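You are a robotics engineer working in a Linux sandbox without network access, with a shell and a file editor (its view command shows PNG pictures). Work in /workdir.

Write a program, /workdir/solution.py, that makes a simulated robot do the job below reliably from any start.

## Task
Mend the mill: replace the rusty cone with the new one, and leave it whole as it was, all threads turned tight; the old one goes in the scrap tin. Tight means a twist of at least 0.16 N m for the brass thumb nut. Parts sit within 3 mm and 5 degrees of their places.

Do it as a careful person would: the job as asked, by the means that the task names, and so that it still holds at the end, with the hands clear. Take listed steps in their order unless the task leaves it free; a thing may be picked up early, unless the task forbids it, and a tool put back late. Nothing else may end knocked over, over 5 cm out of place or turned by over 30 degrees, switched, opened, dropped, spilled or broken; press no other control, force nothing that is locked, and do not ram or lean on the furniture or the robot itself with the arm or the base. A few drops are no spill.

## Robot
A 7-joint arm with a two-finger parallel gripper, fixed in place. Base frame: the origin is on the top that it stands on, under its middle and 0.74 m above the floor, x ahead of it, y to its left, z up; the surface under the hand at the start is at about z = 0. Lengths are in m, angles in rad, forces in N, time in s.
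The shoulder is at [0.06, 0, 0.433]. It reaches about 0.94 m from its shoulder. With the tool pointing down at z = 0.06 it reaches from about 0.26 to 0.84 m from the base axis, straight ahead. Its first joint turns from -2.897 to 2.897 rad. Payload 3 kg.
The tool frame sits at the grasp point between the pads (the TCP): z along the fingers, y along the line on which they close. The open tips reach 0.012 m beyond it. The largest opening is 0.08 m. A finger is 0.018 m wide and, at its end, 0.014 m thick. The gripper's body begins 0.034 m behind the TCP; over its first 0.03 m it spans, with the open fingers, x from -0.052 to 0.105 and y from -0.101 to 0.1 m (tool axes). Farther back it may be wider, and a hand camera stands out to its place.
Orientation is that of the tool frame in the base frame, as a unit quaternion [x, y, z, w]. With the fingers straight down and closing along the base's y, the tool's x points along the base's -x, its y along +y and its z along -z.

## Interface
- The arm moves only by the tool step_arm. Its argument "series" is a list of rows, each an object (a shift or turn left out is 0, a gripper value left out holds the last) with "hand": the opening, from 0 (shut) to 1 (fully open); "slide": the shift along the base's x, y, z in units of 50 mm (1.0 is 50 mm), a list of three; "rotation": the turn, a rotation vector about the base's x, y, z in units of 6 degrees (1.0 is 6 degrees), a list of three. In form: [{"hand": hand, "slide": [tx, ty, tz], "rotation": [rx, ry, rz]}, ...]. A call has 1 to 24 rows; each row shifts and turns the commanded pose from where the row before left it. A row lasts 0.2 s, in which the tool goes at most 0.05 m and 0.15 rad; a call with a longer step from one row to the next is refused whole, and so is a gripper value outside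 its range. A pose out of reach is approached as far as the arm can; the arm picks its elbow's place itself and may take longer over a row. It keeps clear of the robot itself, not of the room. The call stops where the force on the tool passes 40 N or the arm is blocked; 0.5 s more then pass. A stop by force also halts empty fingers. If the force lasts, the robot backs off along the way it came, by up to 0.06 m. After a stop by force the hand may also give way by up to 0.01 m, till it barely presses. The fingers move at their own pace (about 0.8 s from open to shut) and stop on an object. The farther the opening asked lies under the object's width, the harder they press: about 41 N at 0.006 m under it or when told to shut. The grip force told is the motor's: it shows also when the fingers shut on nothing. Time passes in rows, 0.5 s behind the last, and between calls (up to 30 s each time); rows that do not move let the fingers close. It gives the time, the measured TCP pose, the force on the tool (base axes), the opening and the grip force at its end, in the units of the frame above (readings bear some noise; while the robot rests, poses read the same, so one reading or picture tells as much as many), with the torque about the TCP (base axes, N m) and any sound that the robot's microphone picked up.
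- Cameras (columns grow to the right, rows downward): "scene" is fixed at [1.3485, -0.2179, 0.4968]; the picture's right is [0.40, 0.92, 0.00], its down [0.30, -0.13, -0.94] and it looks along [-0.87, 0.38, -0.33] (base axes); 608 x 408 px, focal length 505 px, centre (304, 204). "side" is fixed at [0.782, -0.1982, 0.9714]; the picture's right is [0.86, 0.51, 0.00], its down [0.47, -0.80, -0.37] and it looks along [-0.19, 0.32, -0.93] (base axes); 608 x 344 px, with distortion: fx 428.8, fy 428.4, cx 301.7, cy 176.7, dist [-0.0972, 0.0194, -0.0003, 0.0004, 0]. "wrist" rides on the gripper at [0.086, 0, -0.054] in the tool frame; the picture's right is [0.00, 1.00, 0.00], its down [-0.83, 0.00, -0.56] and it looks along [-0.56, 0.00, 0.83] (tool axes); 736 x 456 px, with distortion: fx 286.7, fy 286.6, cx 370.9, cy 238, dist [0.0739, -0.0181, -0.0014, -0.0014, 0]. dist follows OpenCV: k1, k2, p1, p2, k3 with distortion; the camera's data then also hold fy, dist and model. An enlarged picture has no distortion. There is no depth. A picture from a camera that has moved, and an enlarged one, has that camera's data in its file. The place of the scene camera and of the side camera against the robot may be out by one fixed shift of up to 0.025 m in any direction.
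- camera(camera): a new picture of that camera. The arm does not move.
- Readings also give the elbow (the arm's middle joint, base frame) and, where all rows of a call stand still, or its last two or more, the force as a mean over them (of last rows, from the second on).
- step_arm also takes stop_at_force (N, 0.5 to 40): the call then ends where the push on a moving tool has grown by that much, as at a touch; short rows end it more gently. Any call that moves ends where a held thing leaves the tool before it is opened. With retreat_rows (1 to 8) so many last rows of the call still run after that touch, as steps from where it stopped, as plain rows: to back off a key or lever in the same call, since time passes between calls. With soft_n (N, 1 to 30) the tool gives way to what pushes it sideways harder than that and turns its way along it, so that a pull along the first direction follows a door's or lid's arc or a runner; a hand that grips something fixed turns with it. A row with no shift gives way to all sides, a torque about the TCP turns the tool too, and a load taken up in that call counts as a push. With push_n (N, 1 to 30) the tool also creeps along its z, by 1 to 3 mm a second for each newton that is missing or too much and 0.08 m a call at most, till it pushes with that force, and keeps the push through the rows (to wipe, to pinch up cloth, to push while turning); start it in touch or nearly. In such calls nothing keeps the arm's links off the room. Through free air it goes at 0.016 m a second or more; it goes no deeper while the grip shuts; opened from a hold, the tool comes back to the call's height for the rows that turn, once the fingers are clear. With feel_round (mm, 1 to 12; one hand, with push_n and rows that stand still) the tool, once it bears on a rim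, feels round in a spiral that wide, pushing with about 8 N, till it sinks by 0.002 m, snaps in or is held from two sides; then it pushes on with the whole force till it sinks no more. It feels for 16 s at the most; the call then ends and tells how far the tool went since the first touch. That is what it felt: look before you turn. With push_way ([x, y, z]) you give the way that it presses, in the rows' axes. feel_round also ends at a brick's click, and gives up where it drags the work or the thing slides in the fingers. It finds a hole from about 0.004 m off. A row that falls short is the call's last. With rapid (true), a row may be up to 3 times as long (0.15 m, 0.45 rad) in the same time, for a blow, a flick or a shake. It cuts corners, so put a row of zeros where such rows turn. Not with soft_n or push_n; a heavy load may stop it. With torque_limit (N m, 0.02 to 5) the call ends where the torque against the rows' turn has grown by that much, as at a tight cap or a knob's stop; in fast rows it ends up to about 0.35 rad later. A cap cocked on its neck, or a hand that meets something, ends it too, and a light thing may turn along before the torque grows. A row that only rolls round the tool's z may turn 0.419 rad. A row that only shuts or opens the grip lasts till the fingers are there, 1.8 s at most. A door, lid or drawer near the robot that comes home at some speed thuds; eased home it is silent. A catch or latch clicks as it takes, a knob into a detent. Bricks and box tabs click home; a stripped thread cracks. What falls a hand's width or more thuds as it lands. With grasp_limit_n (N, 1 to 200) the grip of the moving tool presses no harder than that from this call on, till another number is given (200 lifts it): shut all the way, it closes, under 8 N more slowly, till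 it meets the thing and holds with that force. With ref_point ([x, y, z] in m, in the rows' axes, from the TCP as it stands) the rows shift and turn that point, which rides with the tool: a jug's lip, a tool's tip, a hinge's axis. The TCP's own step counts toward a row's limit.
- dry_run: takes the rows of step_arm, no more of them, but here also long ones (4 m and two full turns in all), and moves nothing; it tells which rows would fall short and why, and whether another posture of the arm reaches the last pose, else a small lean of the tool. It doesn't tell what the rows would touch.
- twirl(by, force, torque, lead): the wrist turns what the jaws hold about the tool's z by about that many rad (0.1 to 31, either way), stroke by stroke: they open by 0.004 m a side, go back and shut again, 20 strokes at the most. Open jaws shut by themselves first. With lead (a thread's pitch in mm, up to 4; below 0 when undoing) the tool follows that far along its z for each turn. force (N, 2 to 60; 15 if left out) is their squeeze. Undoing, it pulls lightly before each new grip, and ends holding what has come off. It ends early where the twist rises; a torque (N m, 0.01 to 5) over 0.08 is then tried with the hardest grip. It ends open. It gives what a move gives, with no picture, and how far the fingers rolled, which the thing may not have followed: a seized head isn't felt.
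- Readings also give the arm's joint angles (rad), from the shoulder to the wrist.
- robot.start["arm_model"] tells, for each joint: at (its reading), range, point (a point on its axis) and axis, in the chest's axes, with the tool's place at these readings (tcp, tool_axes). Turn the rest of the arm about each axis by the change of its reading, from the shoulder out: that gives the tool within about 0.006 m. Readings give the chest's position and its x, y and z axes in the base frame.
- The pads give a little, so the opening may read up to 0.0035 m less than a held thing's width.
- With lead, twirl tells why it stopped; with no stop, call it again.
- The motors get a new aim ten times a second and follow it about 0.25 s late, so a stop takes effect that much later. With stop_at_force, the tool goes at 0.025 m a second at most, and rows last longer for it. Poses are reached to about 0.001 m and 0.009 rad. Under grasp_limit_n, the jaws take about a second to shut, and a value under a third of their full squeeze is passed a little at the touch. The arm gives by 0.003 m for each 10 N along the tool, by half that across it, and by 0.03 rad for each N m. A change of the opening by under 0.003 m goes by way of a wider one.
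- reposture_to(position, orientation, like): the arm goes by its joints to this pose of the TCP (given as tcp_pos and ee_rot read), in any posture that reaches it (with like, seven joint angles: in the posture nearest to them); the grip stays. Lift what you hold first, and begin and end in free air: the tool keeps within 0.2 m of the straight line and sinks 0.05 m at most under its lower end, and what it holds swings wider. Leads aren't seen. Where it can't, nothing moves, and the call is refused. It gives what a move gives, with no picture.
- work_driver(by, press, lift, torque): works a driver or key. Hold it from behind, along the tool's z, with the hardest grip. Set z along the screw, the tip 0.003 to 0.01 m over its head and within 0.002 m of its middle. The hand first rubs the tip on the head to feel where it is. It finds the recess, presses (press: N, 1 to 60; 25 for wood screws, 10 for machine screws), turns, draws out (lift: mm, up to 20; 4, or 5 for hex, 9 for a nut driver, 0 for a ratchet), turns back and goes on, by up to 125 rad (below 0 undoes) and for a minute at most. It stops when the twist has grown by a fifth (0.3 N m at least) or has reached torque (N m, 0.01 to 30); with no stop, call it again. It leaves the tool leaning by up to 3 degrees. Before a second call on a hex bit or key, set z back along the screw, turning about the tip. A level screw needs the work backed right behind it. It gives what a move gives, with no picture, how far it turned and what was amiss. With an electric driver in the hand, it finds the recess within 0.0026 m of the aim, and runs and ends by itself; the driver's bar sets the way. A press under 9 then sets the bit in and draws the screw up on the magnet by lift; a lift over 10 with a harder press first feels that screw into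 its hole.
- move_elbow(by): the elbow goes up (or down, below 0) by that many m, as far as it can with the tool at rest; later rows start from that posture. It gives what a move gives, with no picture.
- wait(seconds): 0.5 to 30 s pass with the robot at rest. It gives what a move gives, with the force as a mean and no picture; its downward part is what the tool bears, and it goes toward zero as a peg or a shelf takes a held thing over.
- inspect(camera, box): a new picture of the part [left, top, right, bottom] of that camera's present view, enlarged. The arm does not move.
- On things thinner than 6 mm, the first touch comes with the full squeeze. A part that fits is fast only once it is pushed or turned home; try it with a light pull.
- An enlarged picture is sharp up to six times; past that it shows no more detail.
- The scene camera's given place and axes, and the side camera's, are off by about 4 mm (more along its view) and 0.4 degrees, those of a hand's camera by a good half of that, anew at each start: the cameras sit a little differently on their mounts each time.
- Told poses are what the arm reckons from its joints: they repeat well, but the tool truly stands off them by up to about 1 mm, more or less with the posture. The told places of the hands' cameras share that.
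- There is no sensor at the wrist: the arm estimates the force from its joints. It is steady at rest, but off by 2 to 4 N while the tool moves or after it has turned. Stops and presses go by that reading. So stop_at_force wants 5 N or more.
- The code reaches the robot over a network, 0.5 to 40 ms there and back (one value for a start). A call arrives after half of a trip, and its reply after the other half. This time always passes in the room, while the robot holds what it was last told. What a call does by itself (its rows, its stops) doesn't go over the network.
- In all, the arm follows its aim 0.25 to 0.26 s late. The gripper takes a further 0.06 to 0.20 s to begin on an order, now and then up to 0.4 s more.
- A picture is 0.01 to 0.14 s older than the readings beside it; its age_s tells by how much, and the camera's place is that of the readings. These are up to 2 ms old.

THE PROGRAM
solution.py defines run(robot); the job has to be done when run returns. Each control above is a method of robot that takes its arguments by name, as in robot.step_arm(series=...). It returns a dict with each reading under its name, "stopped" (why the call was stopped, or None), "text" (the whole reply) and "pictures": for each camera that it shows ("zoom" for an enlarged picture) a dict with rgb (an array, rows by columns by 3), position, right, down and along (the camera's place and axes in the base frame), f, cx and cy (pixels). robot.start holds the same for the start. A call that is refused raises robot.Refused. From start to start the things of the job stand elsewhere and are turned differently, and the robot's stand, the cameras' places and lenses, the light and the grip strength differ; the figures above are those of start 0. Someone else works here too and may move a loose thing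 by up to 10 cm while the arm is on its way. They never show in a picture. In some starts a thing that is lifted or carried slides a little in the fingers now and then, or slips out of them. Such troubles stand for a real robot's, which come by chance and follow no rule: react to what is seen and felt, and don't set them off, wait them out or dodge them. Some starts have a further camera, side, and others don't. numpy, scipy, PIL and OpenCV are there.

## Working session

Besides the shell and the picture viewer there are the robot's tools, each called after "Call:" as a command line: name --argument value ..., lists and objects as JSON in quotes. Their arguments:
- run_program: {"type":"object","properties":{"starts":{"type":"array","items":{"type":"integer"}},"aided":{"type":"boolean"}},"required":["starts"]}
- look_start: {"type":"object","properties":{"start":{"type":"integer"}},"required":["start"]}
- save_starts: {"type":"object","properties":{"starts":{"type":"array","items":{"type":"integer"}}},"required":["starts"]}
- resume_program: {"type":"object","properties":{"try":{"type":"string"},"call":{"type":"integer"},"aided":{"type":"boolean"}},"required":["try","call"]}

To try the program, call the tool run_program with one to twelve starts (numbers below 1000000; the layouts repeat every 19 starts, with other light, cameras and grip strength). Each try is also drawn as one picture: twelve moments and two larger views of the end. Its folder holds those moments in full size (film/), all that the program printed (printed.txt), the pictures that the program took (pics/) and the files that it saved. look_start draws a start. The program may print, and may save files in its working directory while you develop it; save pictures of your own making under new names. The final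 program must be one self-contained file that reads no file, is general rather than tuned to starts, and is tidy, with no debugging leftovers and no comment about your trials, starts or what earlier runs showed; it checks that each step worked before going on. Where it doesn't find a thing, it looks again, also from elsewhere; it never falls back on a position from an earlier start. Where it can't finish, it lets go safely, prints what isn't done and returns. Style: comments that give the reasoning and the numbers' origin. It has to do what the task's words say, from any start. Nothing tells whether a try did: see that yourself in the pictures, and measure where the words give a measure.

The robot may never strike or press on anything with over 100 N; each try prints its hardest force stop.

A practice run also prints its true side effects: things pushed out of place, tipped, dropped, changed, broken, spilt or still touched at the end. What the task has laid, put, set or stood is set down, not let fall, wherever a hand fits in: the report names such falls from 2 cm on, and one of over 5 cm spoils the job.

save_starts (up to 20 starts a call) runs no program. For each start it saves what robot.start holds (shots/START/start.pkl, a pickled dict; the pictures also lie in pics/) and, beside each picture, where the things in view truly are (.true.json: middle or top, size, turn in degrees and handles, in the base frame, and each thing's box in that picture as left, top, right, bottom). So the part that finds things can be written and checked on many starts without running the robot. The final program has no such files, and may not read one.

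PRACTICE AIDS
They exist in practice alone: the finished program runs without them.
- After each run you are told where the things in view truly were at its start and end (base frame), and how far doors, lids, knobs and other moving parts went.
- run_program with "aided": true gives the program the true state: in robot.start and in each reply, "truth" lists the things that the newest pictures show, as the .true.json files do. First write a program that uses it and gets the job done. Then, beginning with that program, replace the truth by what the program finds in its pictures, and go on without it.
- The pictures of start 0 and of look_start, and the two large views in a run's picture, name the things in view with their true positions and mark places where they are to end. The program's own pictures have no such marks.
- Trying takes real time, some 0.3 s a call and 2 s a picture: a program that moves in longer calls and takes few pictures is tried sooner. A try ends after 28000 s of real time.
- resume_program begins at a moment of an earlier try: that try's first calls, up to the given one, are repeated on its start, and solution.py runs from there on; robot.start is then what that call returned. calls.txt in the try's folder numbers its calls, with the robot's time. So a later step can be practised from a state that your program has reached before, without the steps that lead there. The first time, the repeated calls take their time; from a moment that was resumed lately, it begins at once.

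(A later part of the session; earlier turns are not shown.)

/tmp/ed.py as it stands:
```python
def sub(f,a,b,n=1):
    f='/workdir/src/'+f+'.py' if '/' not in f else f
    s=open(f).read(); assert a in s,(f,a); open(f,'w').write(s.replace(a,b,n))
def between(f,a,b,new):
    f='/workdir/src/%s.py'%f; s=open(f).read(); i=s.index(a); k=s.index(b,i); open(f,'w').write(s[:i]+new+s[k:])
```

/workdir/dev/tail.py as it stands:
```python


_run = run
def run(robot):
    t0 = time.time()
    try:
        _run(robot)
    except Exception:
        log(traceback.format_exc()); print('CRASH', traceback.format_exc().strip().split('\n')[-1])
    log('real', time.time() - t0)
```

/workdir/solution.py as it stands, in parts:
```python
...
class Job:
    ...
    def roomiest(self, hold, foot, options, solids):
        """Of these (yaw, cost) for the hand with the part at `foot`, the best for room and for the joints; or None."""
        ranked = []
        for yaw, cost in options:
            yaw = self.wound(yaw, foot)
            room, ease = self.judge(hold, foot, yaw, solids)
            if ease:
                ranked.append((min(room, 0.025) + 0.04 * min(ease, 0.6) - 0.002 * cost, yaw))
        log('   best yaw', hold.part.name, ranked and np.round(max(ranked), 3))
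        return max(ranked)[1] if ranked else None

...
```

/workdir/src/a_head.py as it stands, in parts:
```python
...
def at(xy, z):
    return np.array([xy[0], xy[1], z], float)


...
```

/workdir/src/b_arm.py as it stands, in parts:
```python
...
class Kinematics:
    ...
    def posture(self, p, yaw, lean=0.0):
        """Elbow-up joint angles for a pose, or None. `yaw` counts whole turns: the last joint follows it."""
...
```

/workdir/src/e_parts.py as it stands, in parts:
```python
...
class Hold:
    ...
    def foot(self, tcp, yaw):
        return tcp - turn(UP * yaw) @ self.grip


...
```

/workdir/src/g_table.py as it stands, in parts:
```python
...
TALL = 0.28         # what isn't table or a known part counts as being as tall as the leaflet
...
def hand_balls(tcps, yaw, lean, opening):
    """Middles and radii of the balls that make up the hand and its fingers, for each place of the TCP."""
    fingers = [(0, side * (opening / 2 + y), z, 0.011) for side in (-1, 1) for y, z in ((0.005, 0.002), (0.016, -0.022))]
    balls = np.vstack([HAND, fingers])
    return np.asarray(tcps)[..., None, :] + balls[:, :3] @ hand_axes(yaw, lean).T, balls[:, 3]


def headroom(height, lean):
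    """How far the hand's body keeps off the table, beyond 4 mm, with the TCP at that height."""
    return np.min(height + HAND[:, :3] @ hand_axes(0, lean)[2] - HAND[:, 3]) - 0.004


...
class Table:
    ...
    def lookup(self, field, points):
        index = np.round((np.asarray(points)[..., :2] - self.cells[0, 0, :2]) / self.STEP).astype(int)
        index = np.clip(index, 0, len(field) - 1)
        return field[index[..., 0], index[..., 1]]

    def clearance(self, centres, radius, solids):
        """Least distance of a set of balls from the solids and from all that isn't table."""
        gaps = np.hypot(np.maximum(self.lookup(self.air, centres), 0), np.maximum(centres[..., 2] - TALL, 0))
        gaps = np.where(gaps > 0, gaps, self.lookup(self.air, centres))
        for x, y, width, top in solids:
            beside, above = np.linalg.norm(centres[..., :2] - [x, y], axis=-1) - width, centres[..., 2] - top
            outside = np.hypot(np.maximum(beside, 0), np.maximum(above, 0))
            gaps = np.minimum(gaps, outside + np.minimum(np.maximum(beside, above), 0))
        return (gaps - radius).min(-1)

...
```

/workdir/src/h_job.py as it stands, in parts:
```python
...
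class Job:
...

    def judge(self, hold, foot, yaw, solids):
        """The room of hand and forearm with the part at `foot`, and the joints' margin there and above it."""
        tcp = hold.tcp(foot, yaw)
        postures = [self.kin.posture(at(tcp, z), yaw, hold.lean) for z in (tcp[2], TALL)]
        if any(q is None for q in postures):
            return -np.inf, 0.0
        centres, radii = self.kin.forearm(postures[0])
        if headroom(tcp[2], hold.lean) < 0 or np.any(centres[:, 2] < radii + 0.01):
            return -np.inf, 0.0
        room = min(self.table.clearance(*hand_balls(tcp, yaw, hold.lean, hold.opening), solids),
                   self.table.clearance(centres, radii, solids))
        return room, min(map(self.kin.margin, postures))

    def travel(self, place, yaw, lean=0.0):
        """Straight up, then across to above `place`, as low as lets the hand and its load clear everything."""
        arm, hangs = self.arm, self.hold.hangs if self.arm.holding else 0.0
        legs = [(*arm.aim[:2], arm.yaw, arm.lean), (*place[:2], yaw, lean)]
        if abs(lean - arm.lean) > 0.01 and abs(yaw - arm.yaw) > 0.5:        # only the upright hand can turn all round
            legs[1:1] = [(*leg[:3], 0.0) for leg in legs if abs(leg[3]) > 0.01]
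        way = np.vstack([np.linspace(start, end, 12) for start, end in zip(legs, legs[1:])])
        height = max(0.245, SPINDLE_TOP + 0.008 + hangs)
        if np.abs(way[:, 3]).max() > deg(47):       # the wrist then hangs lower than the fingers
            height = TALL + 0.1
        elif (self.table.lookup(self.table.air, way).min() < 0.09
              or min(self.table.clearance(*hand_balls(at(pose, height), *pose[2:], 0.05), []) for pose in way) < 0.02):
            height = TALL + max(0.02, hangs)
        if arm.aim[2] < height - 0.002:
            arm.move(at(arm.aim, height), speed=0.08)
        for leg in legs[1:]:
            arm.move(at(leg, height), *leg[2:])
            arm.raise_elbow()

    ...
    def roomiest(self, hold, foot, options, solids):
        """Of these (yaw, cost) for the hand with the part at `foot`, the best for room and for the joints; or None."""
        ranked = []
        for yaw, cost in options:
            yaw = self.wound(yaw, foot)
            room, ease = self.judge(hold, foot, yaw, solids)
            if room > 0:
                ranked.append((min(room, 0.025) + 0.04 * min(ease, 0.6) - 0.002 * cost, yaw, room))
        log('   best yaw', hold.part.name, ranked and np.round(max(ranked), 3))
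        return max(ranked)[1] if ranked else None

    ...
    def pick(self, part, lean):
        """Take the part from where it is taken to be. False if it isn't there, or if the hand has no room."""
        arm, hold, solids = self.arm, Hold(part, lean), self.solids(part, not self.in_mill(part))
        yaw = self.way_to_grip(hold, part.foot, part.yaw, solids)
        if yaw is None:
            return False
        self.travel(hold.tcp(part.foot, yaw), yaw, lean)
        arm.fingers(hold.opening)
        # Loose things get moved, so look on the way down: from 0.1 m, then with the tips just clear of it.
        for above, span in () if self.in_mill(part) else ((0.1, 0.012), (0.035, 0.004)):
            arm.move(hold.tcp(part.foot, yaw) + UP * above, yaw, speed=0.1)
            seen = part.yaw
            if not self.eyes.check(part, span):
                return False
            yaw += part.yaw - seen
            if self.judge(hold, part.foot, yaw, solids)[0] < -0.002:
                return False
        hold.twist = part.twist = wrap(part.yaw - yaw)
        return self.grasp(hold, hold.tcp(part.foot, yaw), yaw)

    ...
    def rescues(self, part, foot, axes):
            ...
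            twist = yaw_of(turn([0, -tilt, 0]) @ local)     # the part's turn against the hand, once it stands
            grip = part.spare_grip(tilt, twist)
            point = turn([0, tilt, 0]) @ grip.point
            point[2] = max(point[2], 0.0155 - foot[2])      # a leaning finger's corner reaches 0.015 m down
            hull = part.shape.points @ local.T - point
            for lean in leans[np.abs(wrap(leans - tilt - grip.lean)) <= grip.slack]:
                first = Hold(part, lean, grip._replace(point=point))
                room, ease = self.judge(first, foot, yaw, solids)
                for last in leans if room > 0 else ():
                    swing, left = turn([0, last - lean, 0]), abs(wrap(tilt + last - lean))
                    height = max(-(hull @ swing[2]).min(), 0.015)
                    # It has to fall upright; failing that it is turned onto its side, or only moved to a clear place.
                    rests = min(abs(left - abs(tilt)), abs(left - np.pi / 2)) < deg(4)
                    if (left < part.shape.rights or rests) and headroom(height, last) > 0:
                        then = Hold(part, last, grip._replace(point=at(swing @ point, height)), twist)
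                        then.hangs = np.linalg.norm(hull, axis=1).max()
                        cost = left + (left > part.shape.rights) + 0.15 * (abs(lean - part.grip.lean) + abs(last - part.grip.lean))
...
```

View /workdir/m.png

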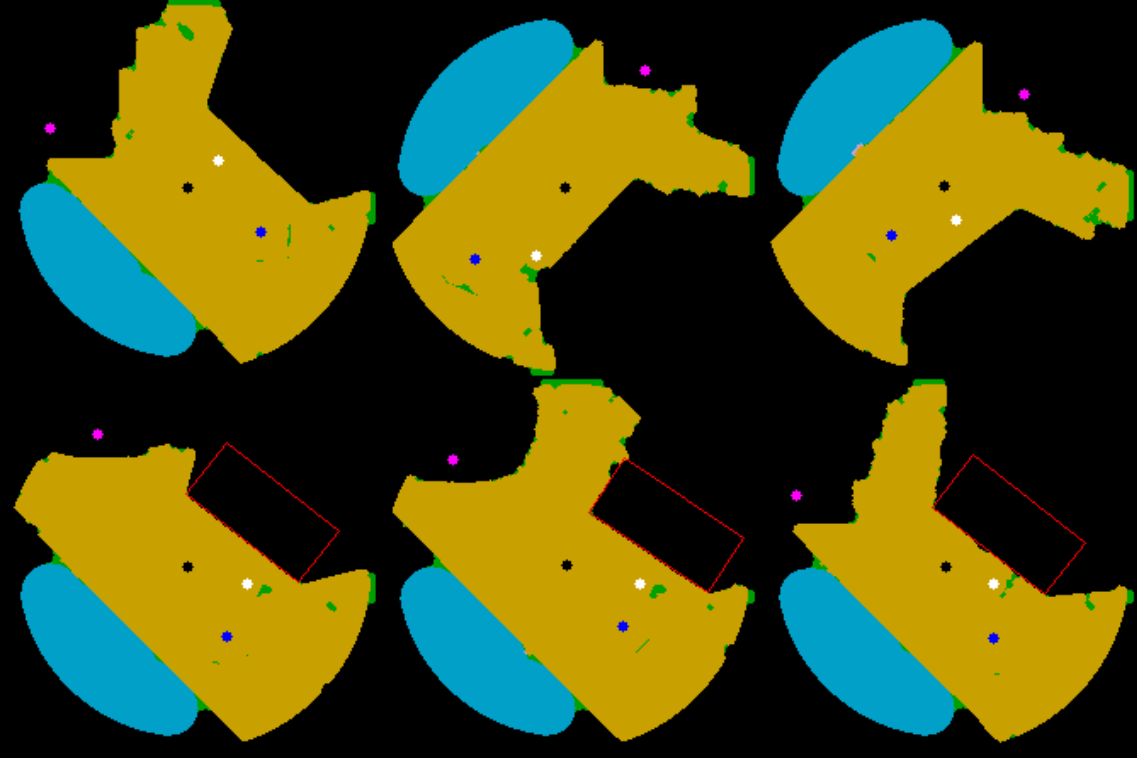

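```bash
cd /workdir && python - <<'E'
import sys; sys.path.insert(0,'/tmp')
from ed import *
between('g_table','    def clearance(','        for x, y, width, top in solids:','''    def clearance(self, centres, radius, solids, slope=0.0):
        """Least distance of a set of balls from the solids and from all that isn't table, which leans back by `slope`."""
        beside = self.lookup(self.air, centres) + slope * centres[..., 2]
        gaps = np.hypot(np.maximum(beside, 0), np.maximum(centres[..., 2] - TALL, 0))
        gaps = np.where(gaps > 0, gaps, beside)
''')
between('h_job','    def judge(self','    def travel(','''    def judge(self, hold, foot, yaw, solids):
        """The room of hand and forearm with the part at `foot`, and the joints' margin; both 0 where that can't be done.

        The room is a cautious one, below 0 over the leaflet's foot. Its face, which leans back by 27 degrees, is the limit.
        """
        tcp = hold.tcp(foot, yaw)
        postures = [self.kin.posture(at(tcp, z), yaw, hold.lean) for z in (tcp[2], TALL)]
        if any(q is None for q in postures) or headroom(tcp[2], hold.lean) < 0:
            return 0.0, 0.0
        hand, forearm = hand_balls(tcp, yaw, hold.lean, hold.opening), self.kin.forearm(postures[0])
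        room, limit = (min(self.table.clearance(*balls, solids, slope) for balls in (hand, forearm)) for slope in (0.0, 0.4))
        if limit < 0 or np.any(forearm[0][:, 2] < forearm[1] + 0.01):
            return 0.0, 0.0
        return room, min(map(self.kin.margin, postures))

''')
sub('h_job',"""            if room > 0:
                ranked.append((min(room, 0.025) + 0.04""","""            if ease:
                ranked.append((min(room, 0.025) + 0.04""")
sub('h_job',"if self.judge(hold, part.foot, yaw, solids)[0] < -0.002:","if not self.judge(hold, part.foot, yaw, solids)[1]:")
sub('h_job',"for last in leans if room > 0 else ():","for last in leans if ease else ():")
E
export OMP_NUM_THREADS=1 OPENBLAS_NUM_THREADS=1; python /tmp/v9.py
```

```text
 0 | nut  83 d182 t -30 r 27 e0.7 | cra  83 d201 t   0 r 28 e0.8 | lid  83 d176 t  30 r 31 e0.4 | hop  83 d195 t  -0 r 32 e0.6 | tin [-14] 44 32 31 28 27 3s
 1 | nut  73 d186 t -30 r 32 e0.6 | cra  73 d208 t  -0 r 31 e0.8 | lid  73 d289 t   0 r 42 e0.6 | hop  99 d171 t   0 r 30 e0.9 | tin [-14] 51 30 42 31 32 3s
 2 | nut  99 d182 t -30 r 25 e0.6 | cra  99 d201 t  -0 r 28 e0.8 | lid  99 d312 t   0 r 32 e0.6 | hop  77 d176 t   0 r 30 e0.9 | tin [0] 45 30 32 28 25 4s
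 3 | nut  45 d227 t -30 r 26 e0.8 | cra  45 d212 t   0 r 27 e0.6 | lid  45 d175 t  30 r 24 e0.4 | hop  67 d190 t   0 r 26 e0.5 | tin [0] 28 26 24 27 26 4s
 4 | nut  49 d182 t -30 r 26 e0.7 | cra  49 d176 t  30 r 30 e0.4 | lid  49 d183 t   0 r 20 e0.8 | hop  68 d190 t   0 r 26 e0.6 | tin [0] 24 26 20 30 26 3s
 5 | nut  45 d201 t -30 r 37 e0.4 | cra  43 d240 t   0 r 31 e0.7 | lid  43 d365 t -30 r 23 e0.6 | hop  55 d162 t   0 r 28 e0.7 | tin [0] 28 28 23 34 39 3s
 6 | nut  96 d248 t   0 r 25 e0.8 | cra  85 d204 t   0 r 28 e0.4 | lid  76 d210 t   0 r 31 e0.8 | hop  99 d168 t  -0 r 28 e0.7 | tin [0] 53 28 34 28 25 3s
 7 | nut  99 d181 t -30 r 27 e0.5 | cra  99 d210 t   0 r 29 e0.8 | lid  95 d315 t   0 r 33 e0.6 | hop  97 d162 t   0 r 33 e0.8 | tin [0] 12 33 33 29 27 4s
 8 | nut  24 d183 t -30 r 29 e0.5 | cra  27 d210 t   0 r 28 e0.8 | lid  27 d201 t -30 r 27 e0.8 | hop  61 d176 t   0 r 32 e0.7 | tin [0] -61 32 27 28 29 3s
 9 | nut  46 d182 t -30 r 27 e0.5 | cra  46 d197 t   0 r 26 e0.7 | lid  46 d244 t  -0 r 31 e0.7 | hop  64 d191 t   0 r 26 e0.8 | tin [0] 31 26 36 26 27 3s
10 | nut  74 d196 t -30 r 25 e0.4 | cra  77 d212 t   0 r 29 e0.7 | lid  77 d332 t  -0 r 28 e0.7 | hop  79 d168 t   0 r 28 e0.7 | tin [0] -14 28 28 29 25 4s
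11 | nut  13 d201 t -30 r 29 e0.6 | cra  13 d250 t   0 r 20 e0.8 | lid  52 d330 t   0 r 12 e0.5 | hop  34 d225 t  -0 r 34 e0.5 | tin [0] 25 64 12 20 29 3s
12 | nut  69 d168 t -30 r 29 e0.6 | cra  55 d191 t   0 r 26 e0.8 | lid  44 d225 t   0 r 62 e0.3 | hop  86 d208 t   0 r 28 e0.5 | tin [0] -52 28 62 26 29 3s
13 | nut  16 d291 t -30 r 25 e0.8 | cra  13 d315 t  -0 r 28 e0.7 | lid  27 d211 t   0 r 27 e0.7 | hop  49 d190 t   0 r 30 e0.5 | tin [0] 48 44 31 28 25 2s
14 | nut  99 d181 t -30 r 25 e0.7 | cra  99 d210 t   0 r 28 e0.8 | lid  99 d175 t  30 r 23 e0.4 | hop  96 d190 t   0 r 26 e0.5 | tin [0] 36 26 23 28 25 4s
15 | nut  36 d181 t -30 r 27 e0.4 | cra  36 d202 t   0 r 28 e0.6 | lid  36 d287 t   0 r 23 e0.6 | hop  61 d181 t  -0 r 26 e0.6 | tin [0] 39 26 23 28 27 4s
16 | nut  72 d175 t -30 r 27 e0.5 | cra  65 d210 t   0 r 28 e0.8 | lid  65 d188 t -30 r 27 e0.8 | hop  99 d181 t   0 r 26 e0.5 | tin [0] -45 26 27 28 27 4s
17 | nut  42 d183 t -30 r 28 e0.6 | cra  45 d204 t   0 r 33 e0.8 | lid  45 d181 t   0 r 29 e0.3 | hop  75 d208 t   0 r 28 e0.6 | tin [-29] 44 28 29 33 28 4s
18 | nut  13 d181 t -30 r 30 e0.7 | cra  13 d211 t   0 r 30 e0.8 | lid  40 d162 t   0 r 41 e0.4 | hop  49 d190 t   0 r 26 e0.5 | tin [0] -55 26 41 30 30 3s
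```

```bash
cd /workdir && ls && cat mk.sh && wc -l src/*.py dev/*.py && cat dev/e21.py
```

```text
bak
dev
m.png
m_scene0.png
m_scene1.png
m_wrist0.png
m_wrist1.png
meas.py
mk.sh
mont.py
ortho.py
pics
runs
shots
show_truth.py
solution.py
src
start0
#!/bin/bash
cd /workdir; cat src/[a-z]_*.py dev/dbg.py dev/rec.py "$@" dev/tail.py > solution.py; python -m pyflakes solution.py 2>/dev/null | head; python -c "import ast;ast.parse(open('/workdir/solution.py').read())"
    57 src/a_head.py
   186 src/b_arm.py
    65 src/c_picture.py
   235 src/d_fit.py
   158 src/e_parts.py
   109 src/f_eyes.py
   106 src/g_table.py
   663 src/h_job.py
    67 dev/base.py
    38 dev/dbg.py
    21 dev/e1.py
    42 dev/e10.py
    12 dev/e11.py
     8 dev/e12.py
    10 dev/e13.py
    43 dev/e14.py
    11 dev/e15.py
    13 dev/e16.py
    20 dev/e17.py
    12 dev/e18.py
    27 dev/e19.py
    29 dev/e2.py
     8 dev/e20.py
    61 dev/e21.py
    72 dev/e22.py
     4 dev/e23.py
    23 dev/e3.py
    35 dev/e4.py
    26 dev/e5.py
    17 dev/e6.py
    24 dev/e7.py
    40 dev/e8.py
     7 dev/e9.py
    23 dev/geo.py
    31 dev/off.py
     1 dev/p.py
    64 dev/rec.py
     6 dev/sum.py
    10 dev/tail.py
  2384 total

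def drop(j, rng, mode):
    """open the fingers at a chosen moment; raises Dropped"""
    a, h, robot = j.arm, j.hold, j.robot
    foot, yaw = j.parking_place(h, a.yaw)
    if mode == 'way':
        top = max(0.245, SPINDLE_TOP + 0.008 + h.hangs); u = rng.random(); phase = rng.choice(2, p=[.4, .6]) if a.aim[2] > 0.1 else 1
        legs = [(at(a.aim, top), a.yaw, 0.08), (at(h.tcp(foot, yaw), top), yaw, 0.15)]
        for p, y, v in legs[:phase]: a.move(p, y, speed=v)
        p, y, v = legs[phase]
        class Rb:
            Refused = robot.Refused
            def step_arm(self, series, **k):
                n = max(0, min(len(series) - 1, int((0.6 + 0.4 * u if phase == 0 else u) * len(series)))); series = series[:n + 3]
                series[n]['hand'] = min(1, (a.gap + 0.008) / 0.08); return robot.step_arm(series=series, **k)
        a.robot = Rb(); a.holding = None
        a.line(p, y, speed=v); a.robot = robot; a.sync()
    else:
        if mode == 'tin':
            foot = j.tin.foot + turn(UP * j.tin.yaw) @ (rng.choice([-1, 1]) * (0.064 + rng.uniform(-0.01, 0.02)), rng.uniform(-0.05, 0.05), 0); foot[2] = 0.04
        elif mode == 'plate':
            foot = j.mill + turn(UP * (j.body.yaw + np.pi / 2 * np.round((np.arctan2(*(foot - j.mill)[1::-1]) - j.body.yaw) / (np.pi / 2)))) @ (0.07 + h.part.solids[:, 2].max() * 0.7, rng.uniform(-0.04, 0.04), 0); foot[2] = 0.16
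        else:
            foot = at(foot, 0.07)
        j.travel(h.tcp(foot, yaw), yaw, h.lean)
        a.move(h.tcp(foot, yaw), speed=0.1)
        if mode == 'tilt':
            ax = heading(rng.uniform(0, 6.28)); R0 = a.aim_R; n = 6
            a.send([(a.aim, turn(ax * deg(8) * i) @ R0) for i in range(1, n + 1)])
            a.fingers(a.gap + 0.02); a.read(robot.wait(seconds=1))
            a.send([(a.aim + UP * 0.01 * (n - i), turn(ax * deg(8) * i) @ R0) for i in range(n - 1, -1, -1)]); a.sync()
        else:
            a.fingers(a.gap + 0.012)
    a.read(robot.wait(seconds=2)); a.holding = None
    raise Dropped(h.part.name)

def state(j, part):
    j.robot.camera(camera='scene'); j.robot.camera(camera='wrist'); t = TRUTH[NAMES[part.name]]
    return 'at %s tilt %s z %s' % (np.round(t['centre'] - j.mill, 3), t['tilt'], t['foot_top_z'])

PLAN = {'nut': ['way', 'tilt'], 'crank': ['way', 'tilt', 'tin'], 'lid': ['way', 'tin', 'plate'], 'hopper': ['way', 'tilt', 'tin'], 'rusty cone': ['way', 'tilt'], 'new cone': ['tilt']}
def _run0(robot):
    j = Job(robot); a = j.arm; rng = np.random.default_rng(int(float(np.asarray(robot.start['pictures']['wrist']['rgb']).sum() % 99973)))
    j.survey(); j.unscrew()
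    for part in j.parts[:6]:
        for mode in PLAN[part.name]:
            todo = [mode]; t0 = a.reply['clock']
            def deliver():
                if todo:
                    try: drop(j, rng, todo.pop())
                    except Dropped:
                        log('DROPTEST', part.name, mode, 'fell', state(j, part)); raise
                return j.park()
            try:
                j.carry(part, deliver); a.move(at(a.aim, 0.2), speed=0.1)
                log('DROPTEST', part.name, mode, 'OK  ', state(j, part), 'took %.0f' % (a.reply['clock'] - t0))
            except Trouble as e:
                a.robot = robot; log('DROPTEST', part.name, mode, 'FAIL', repr(e)[:50], state(j, part)); j.stand_clear(); part.foot = None
                t = TRUTH[NAMES[part.name]]
                if np.linalg.norm((t['centre'] - j.mill)[:2]) < 0.05: return
                break
```

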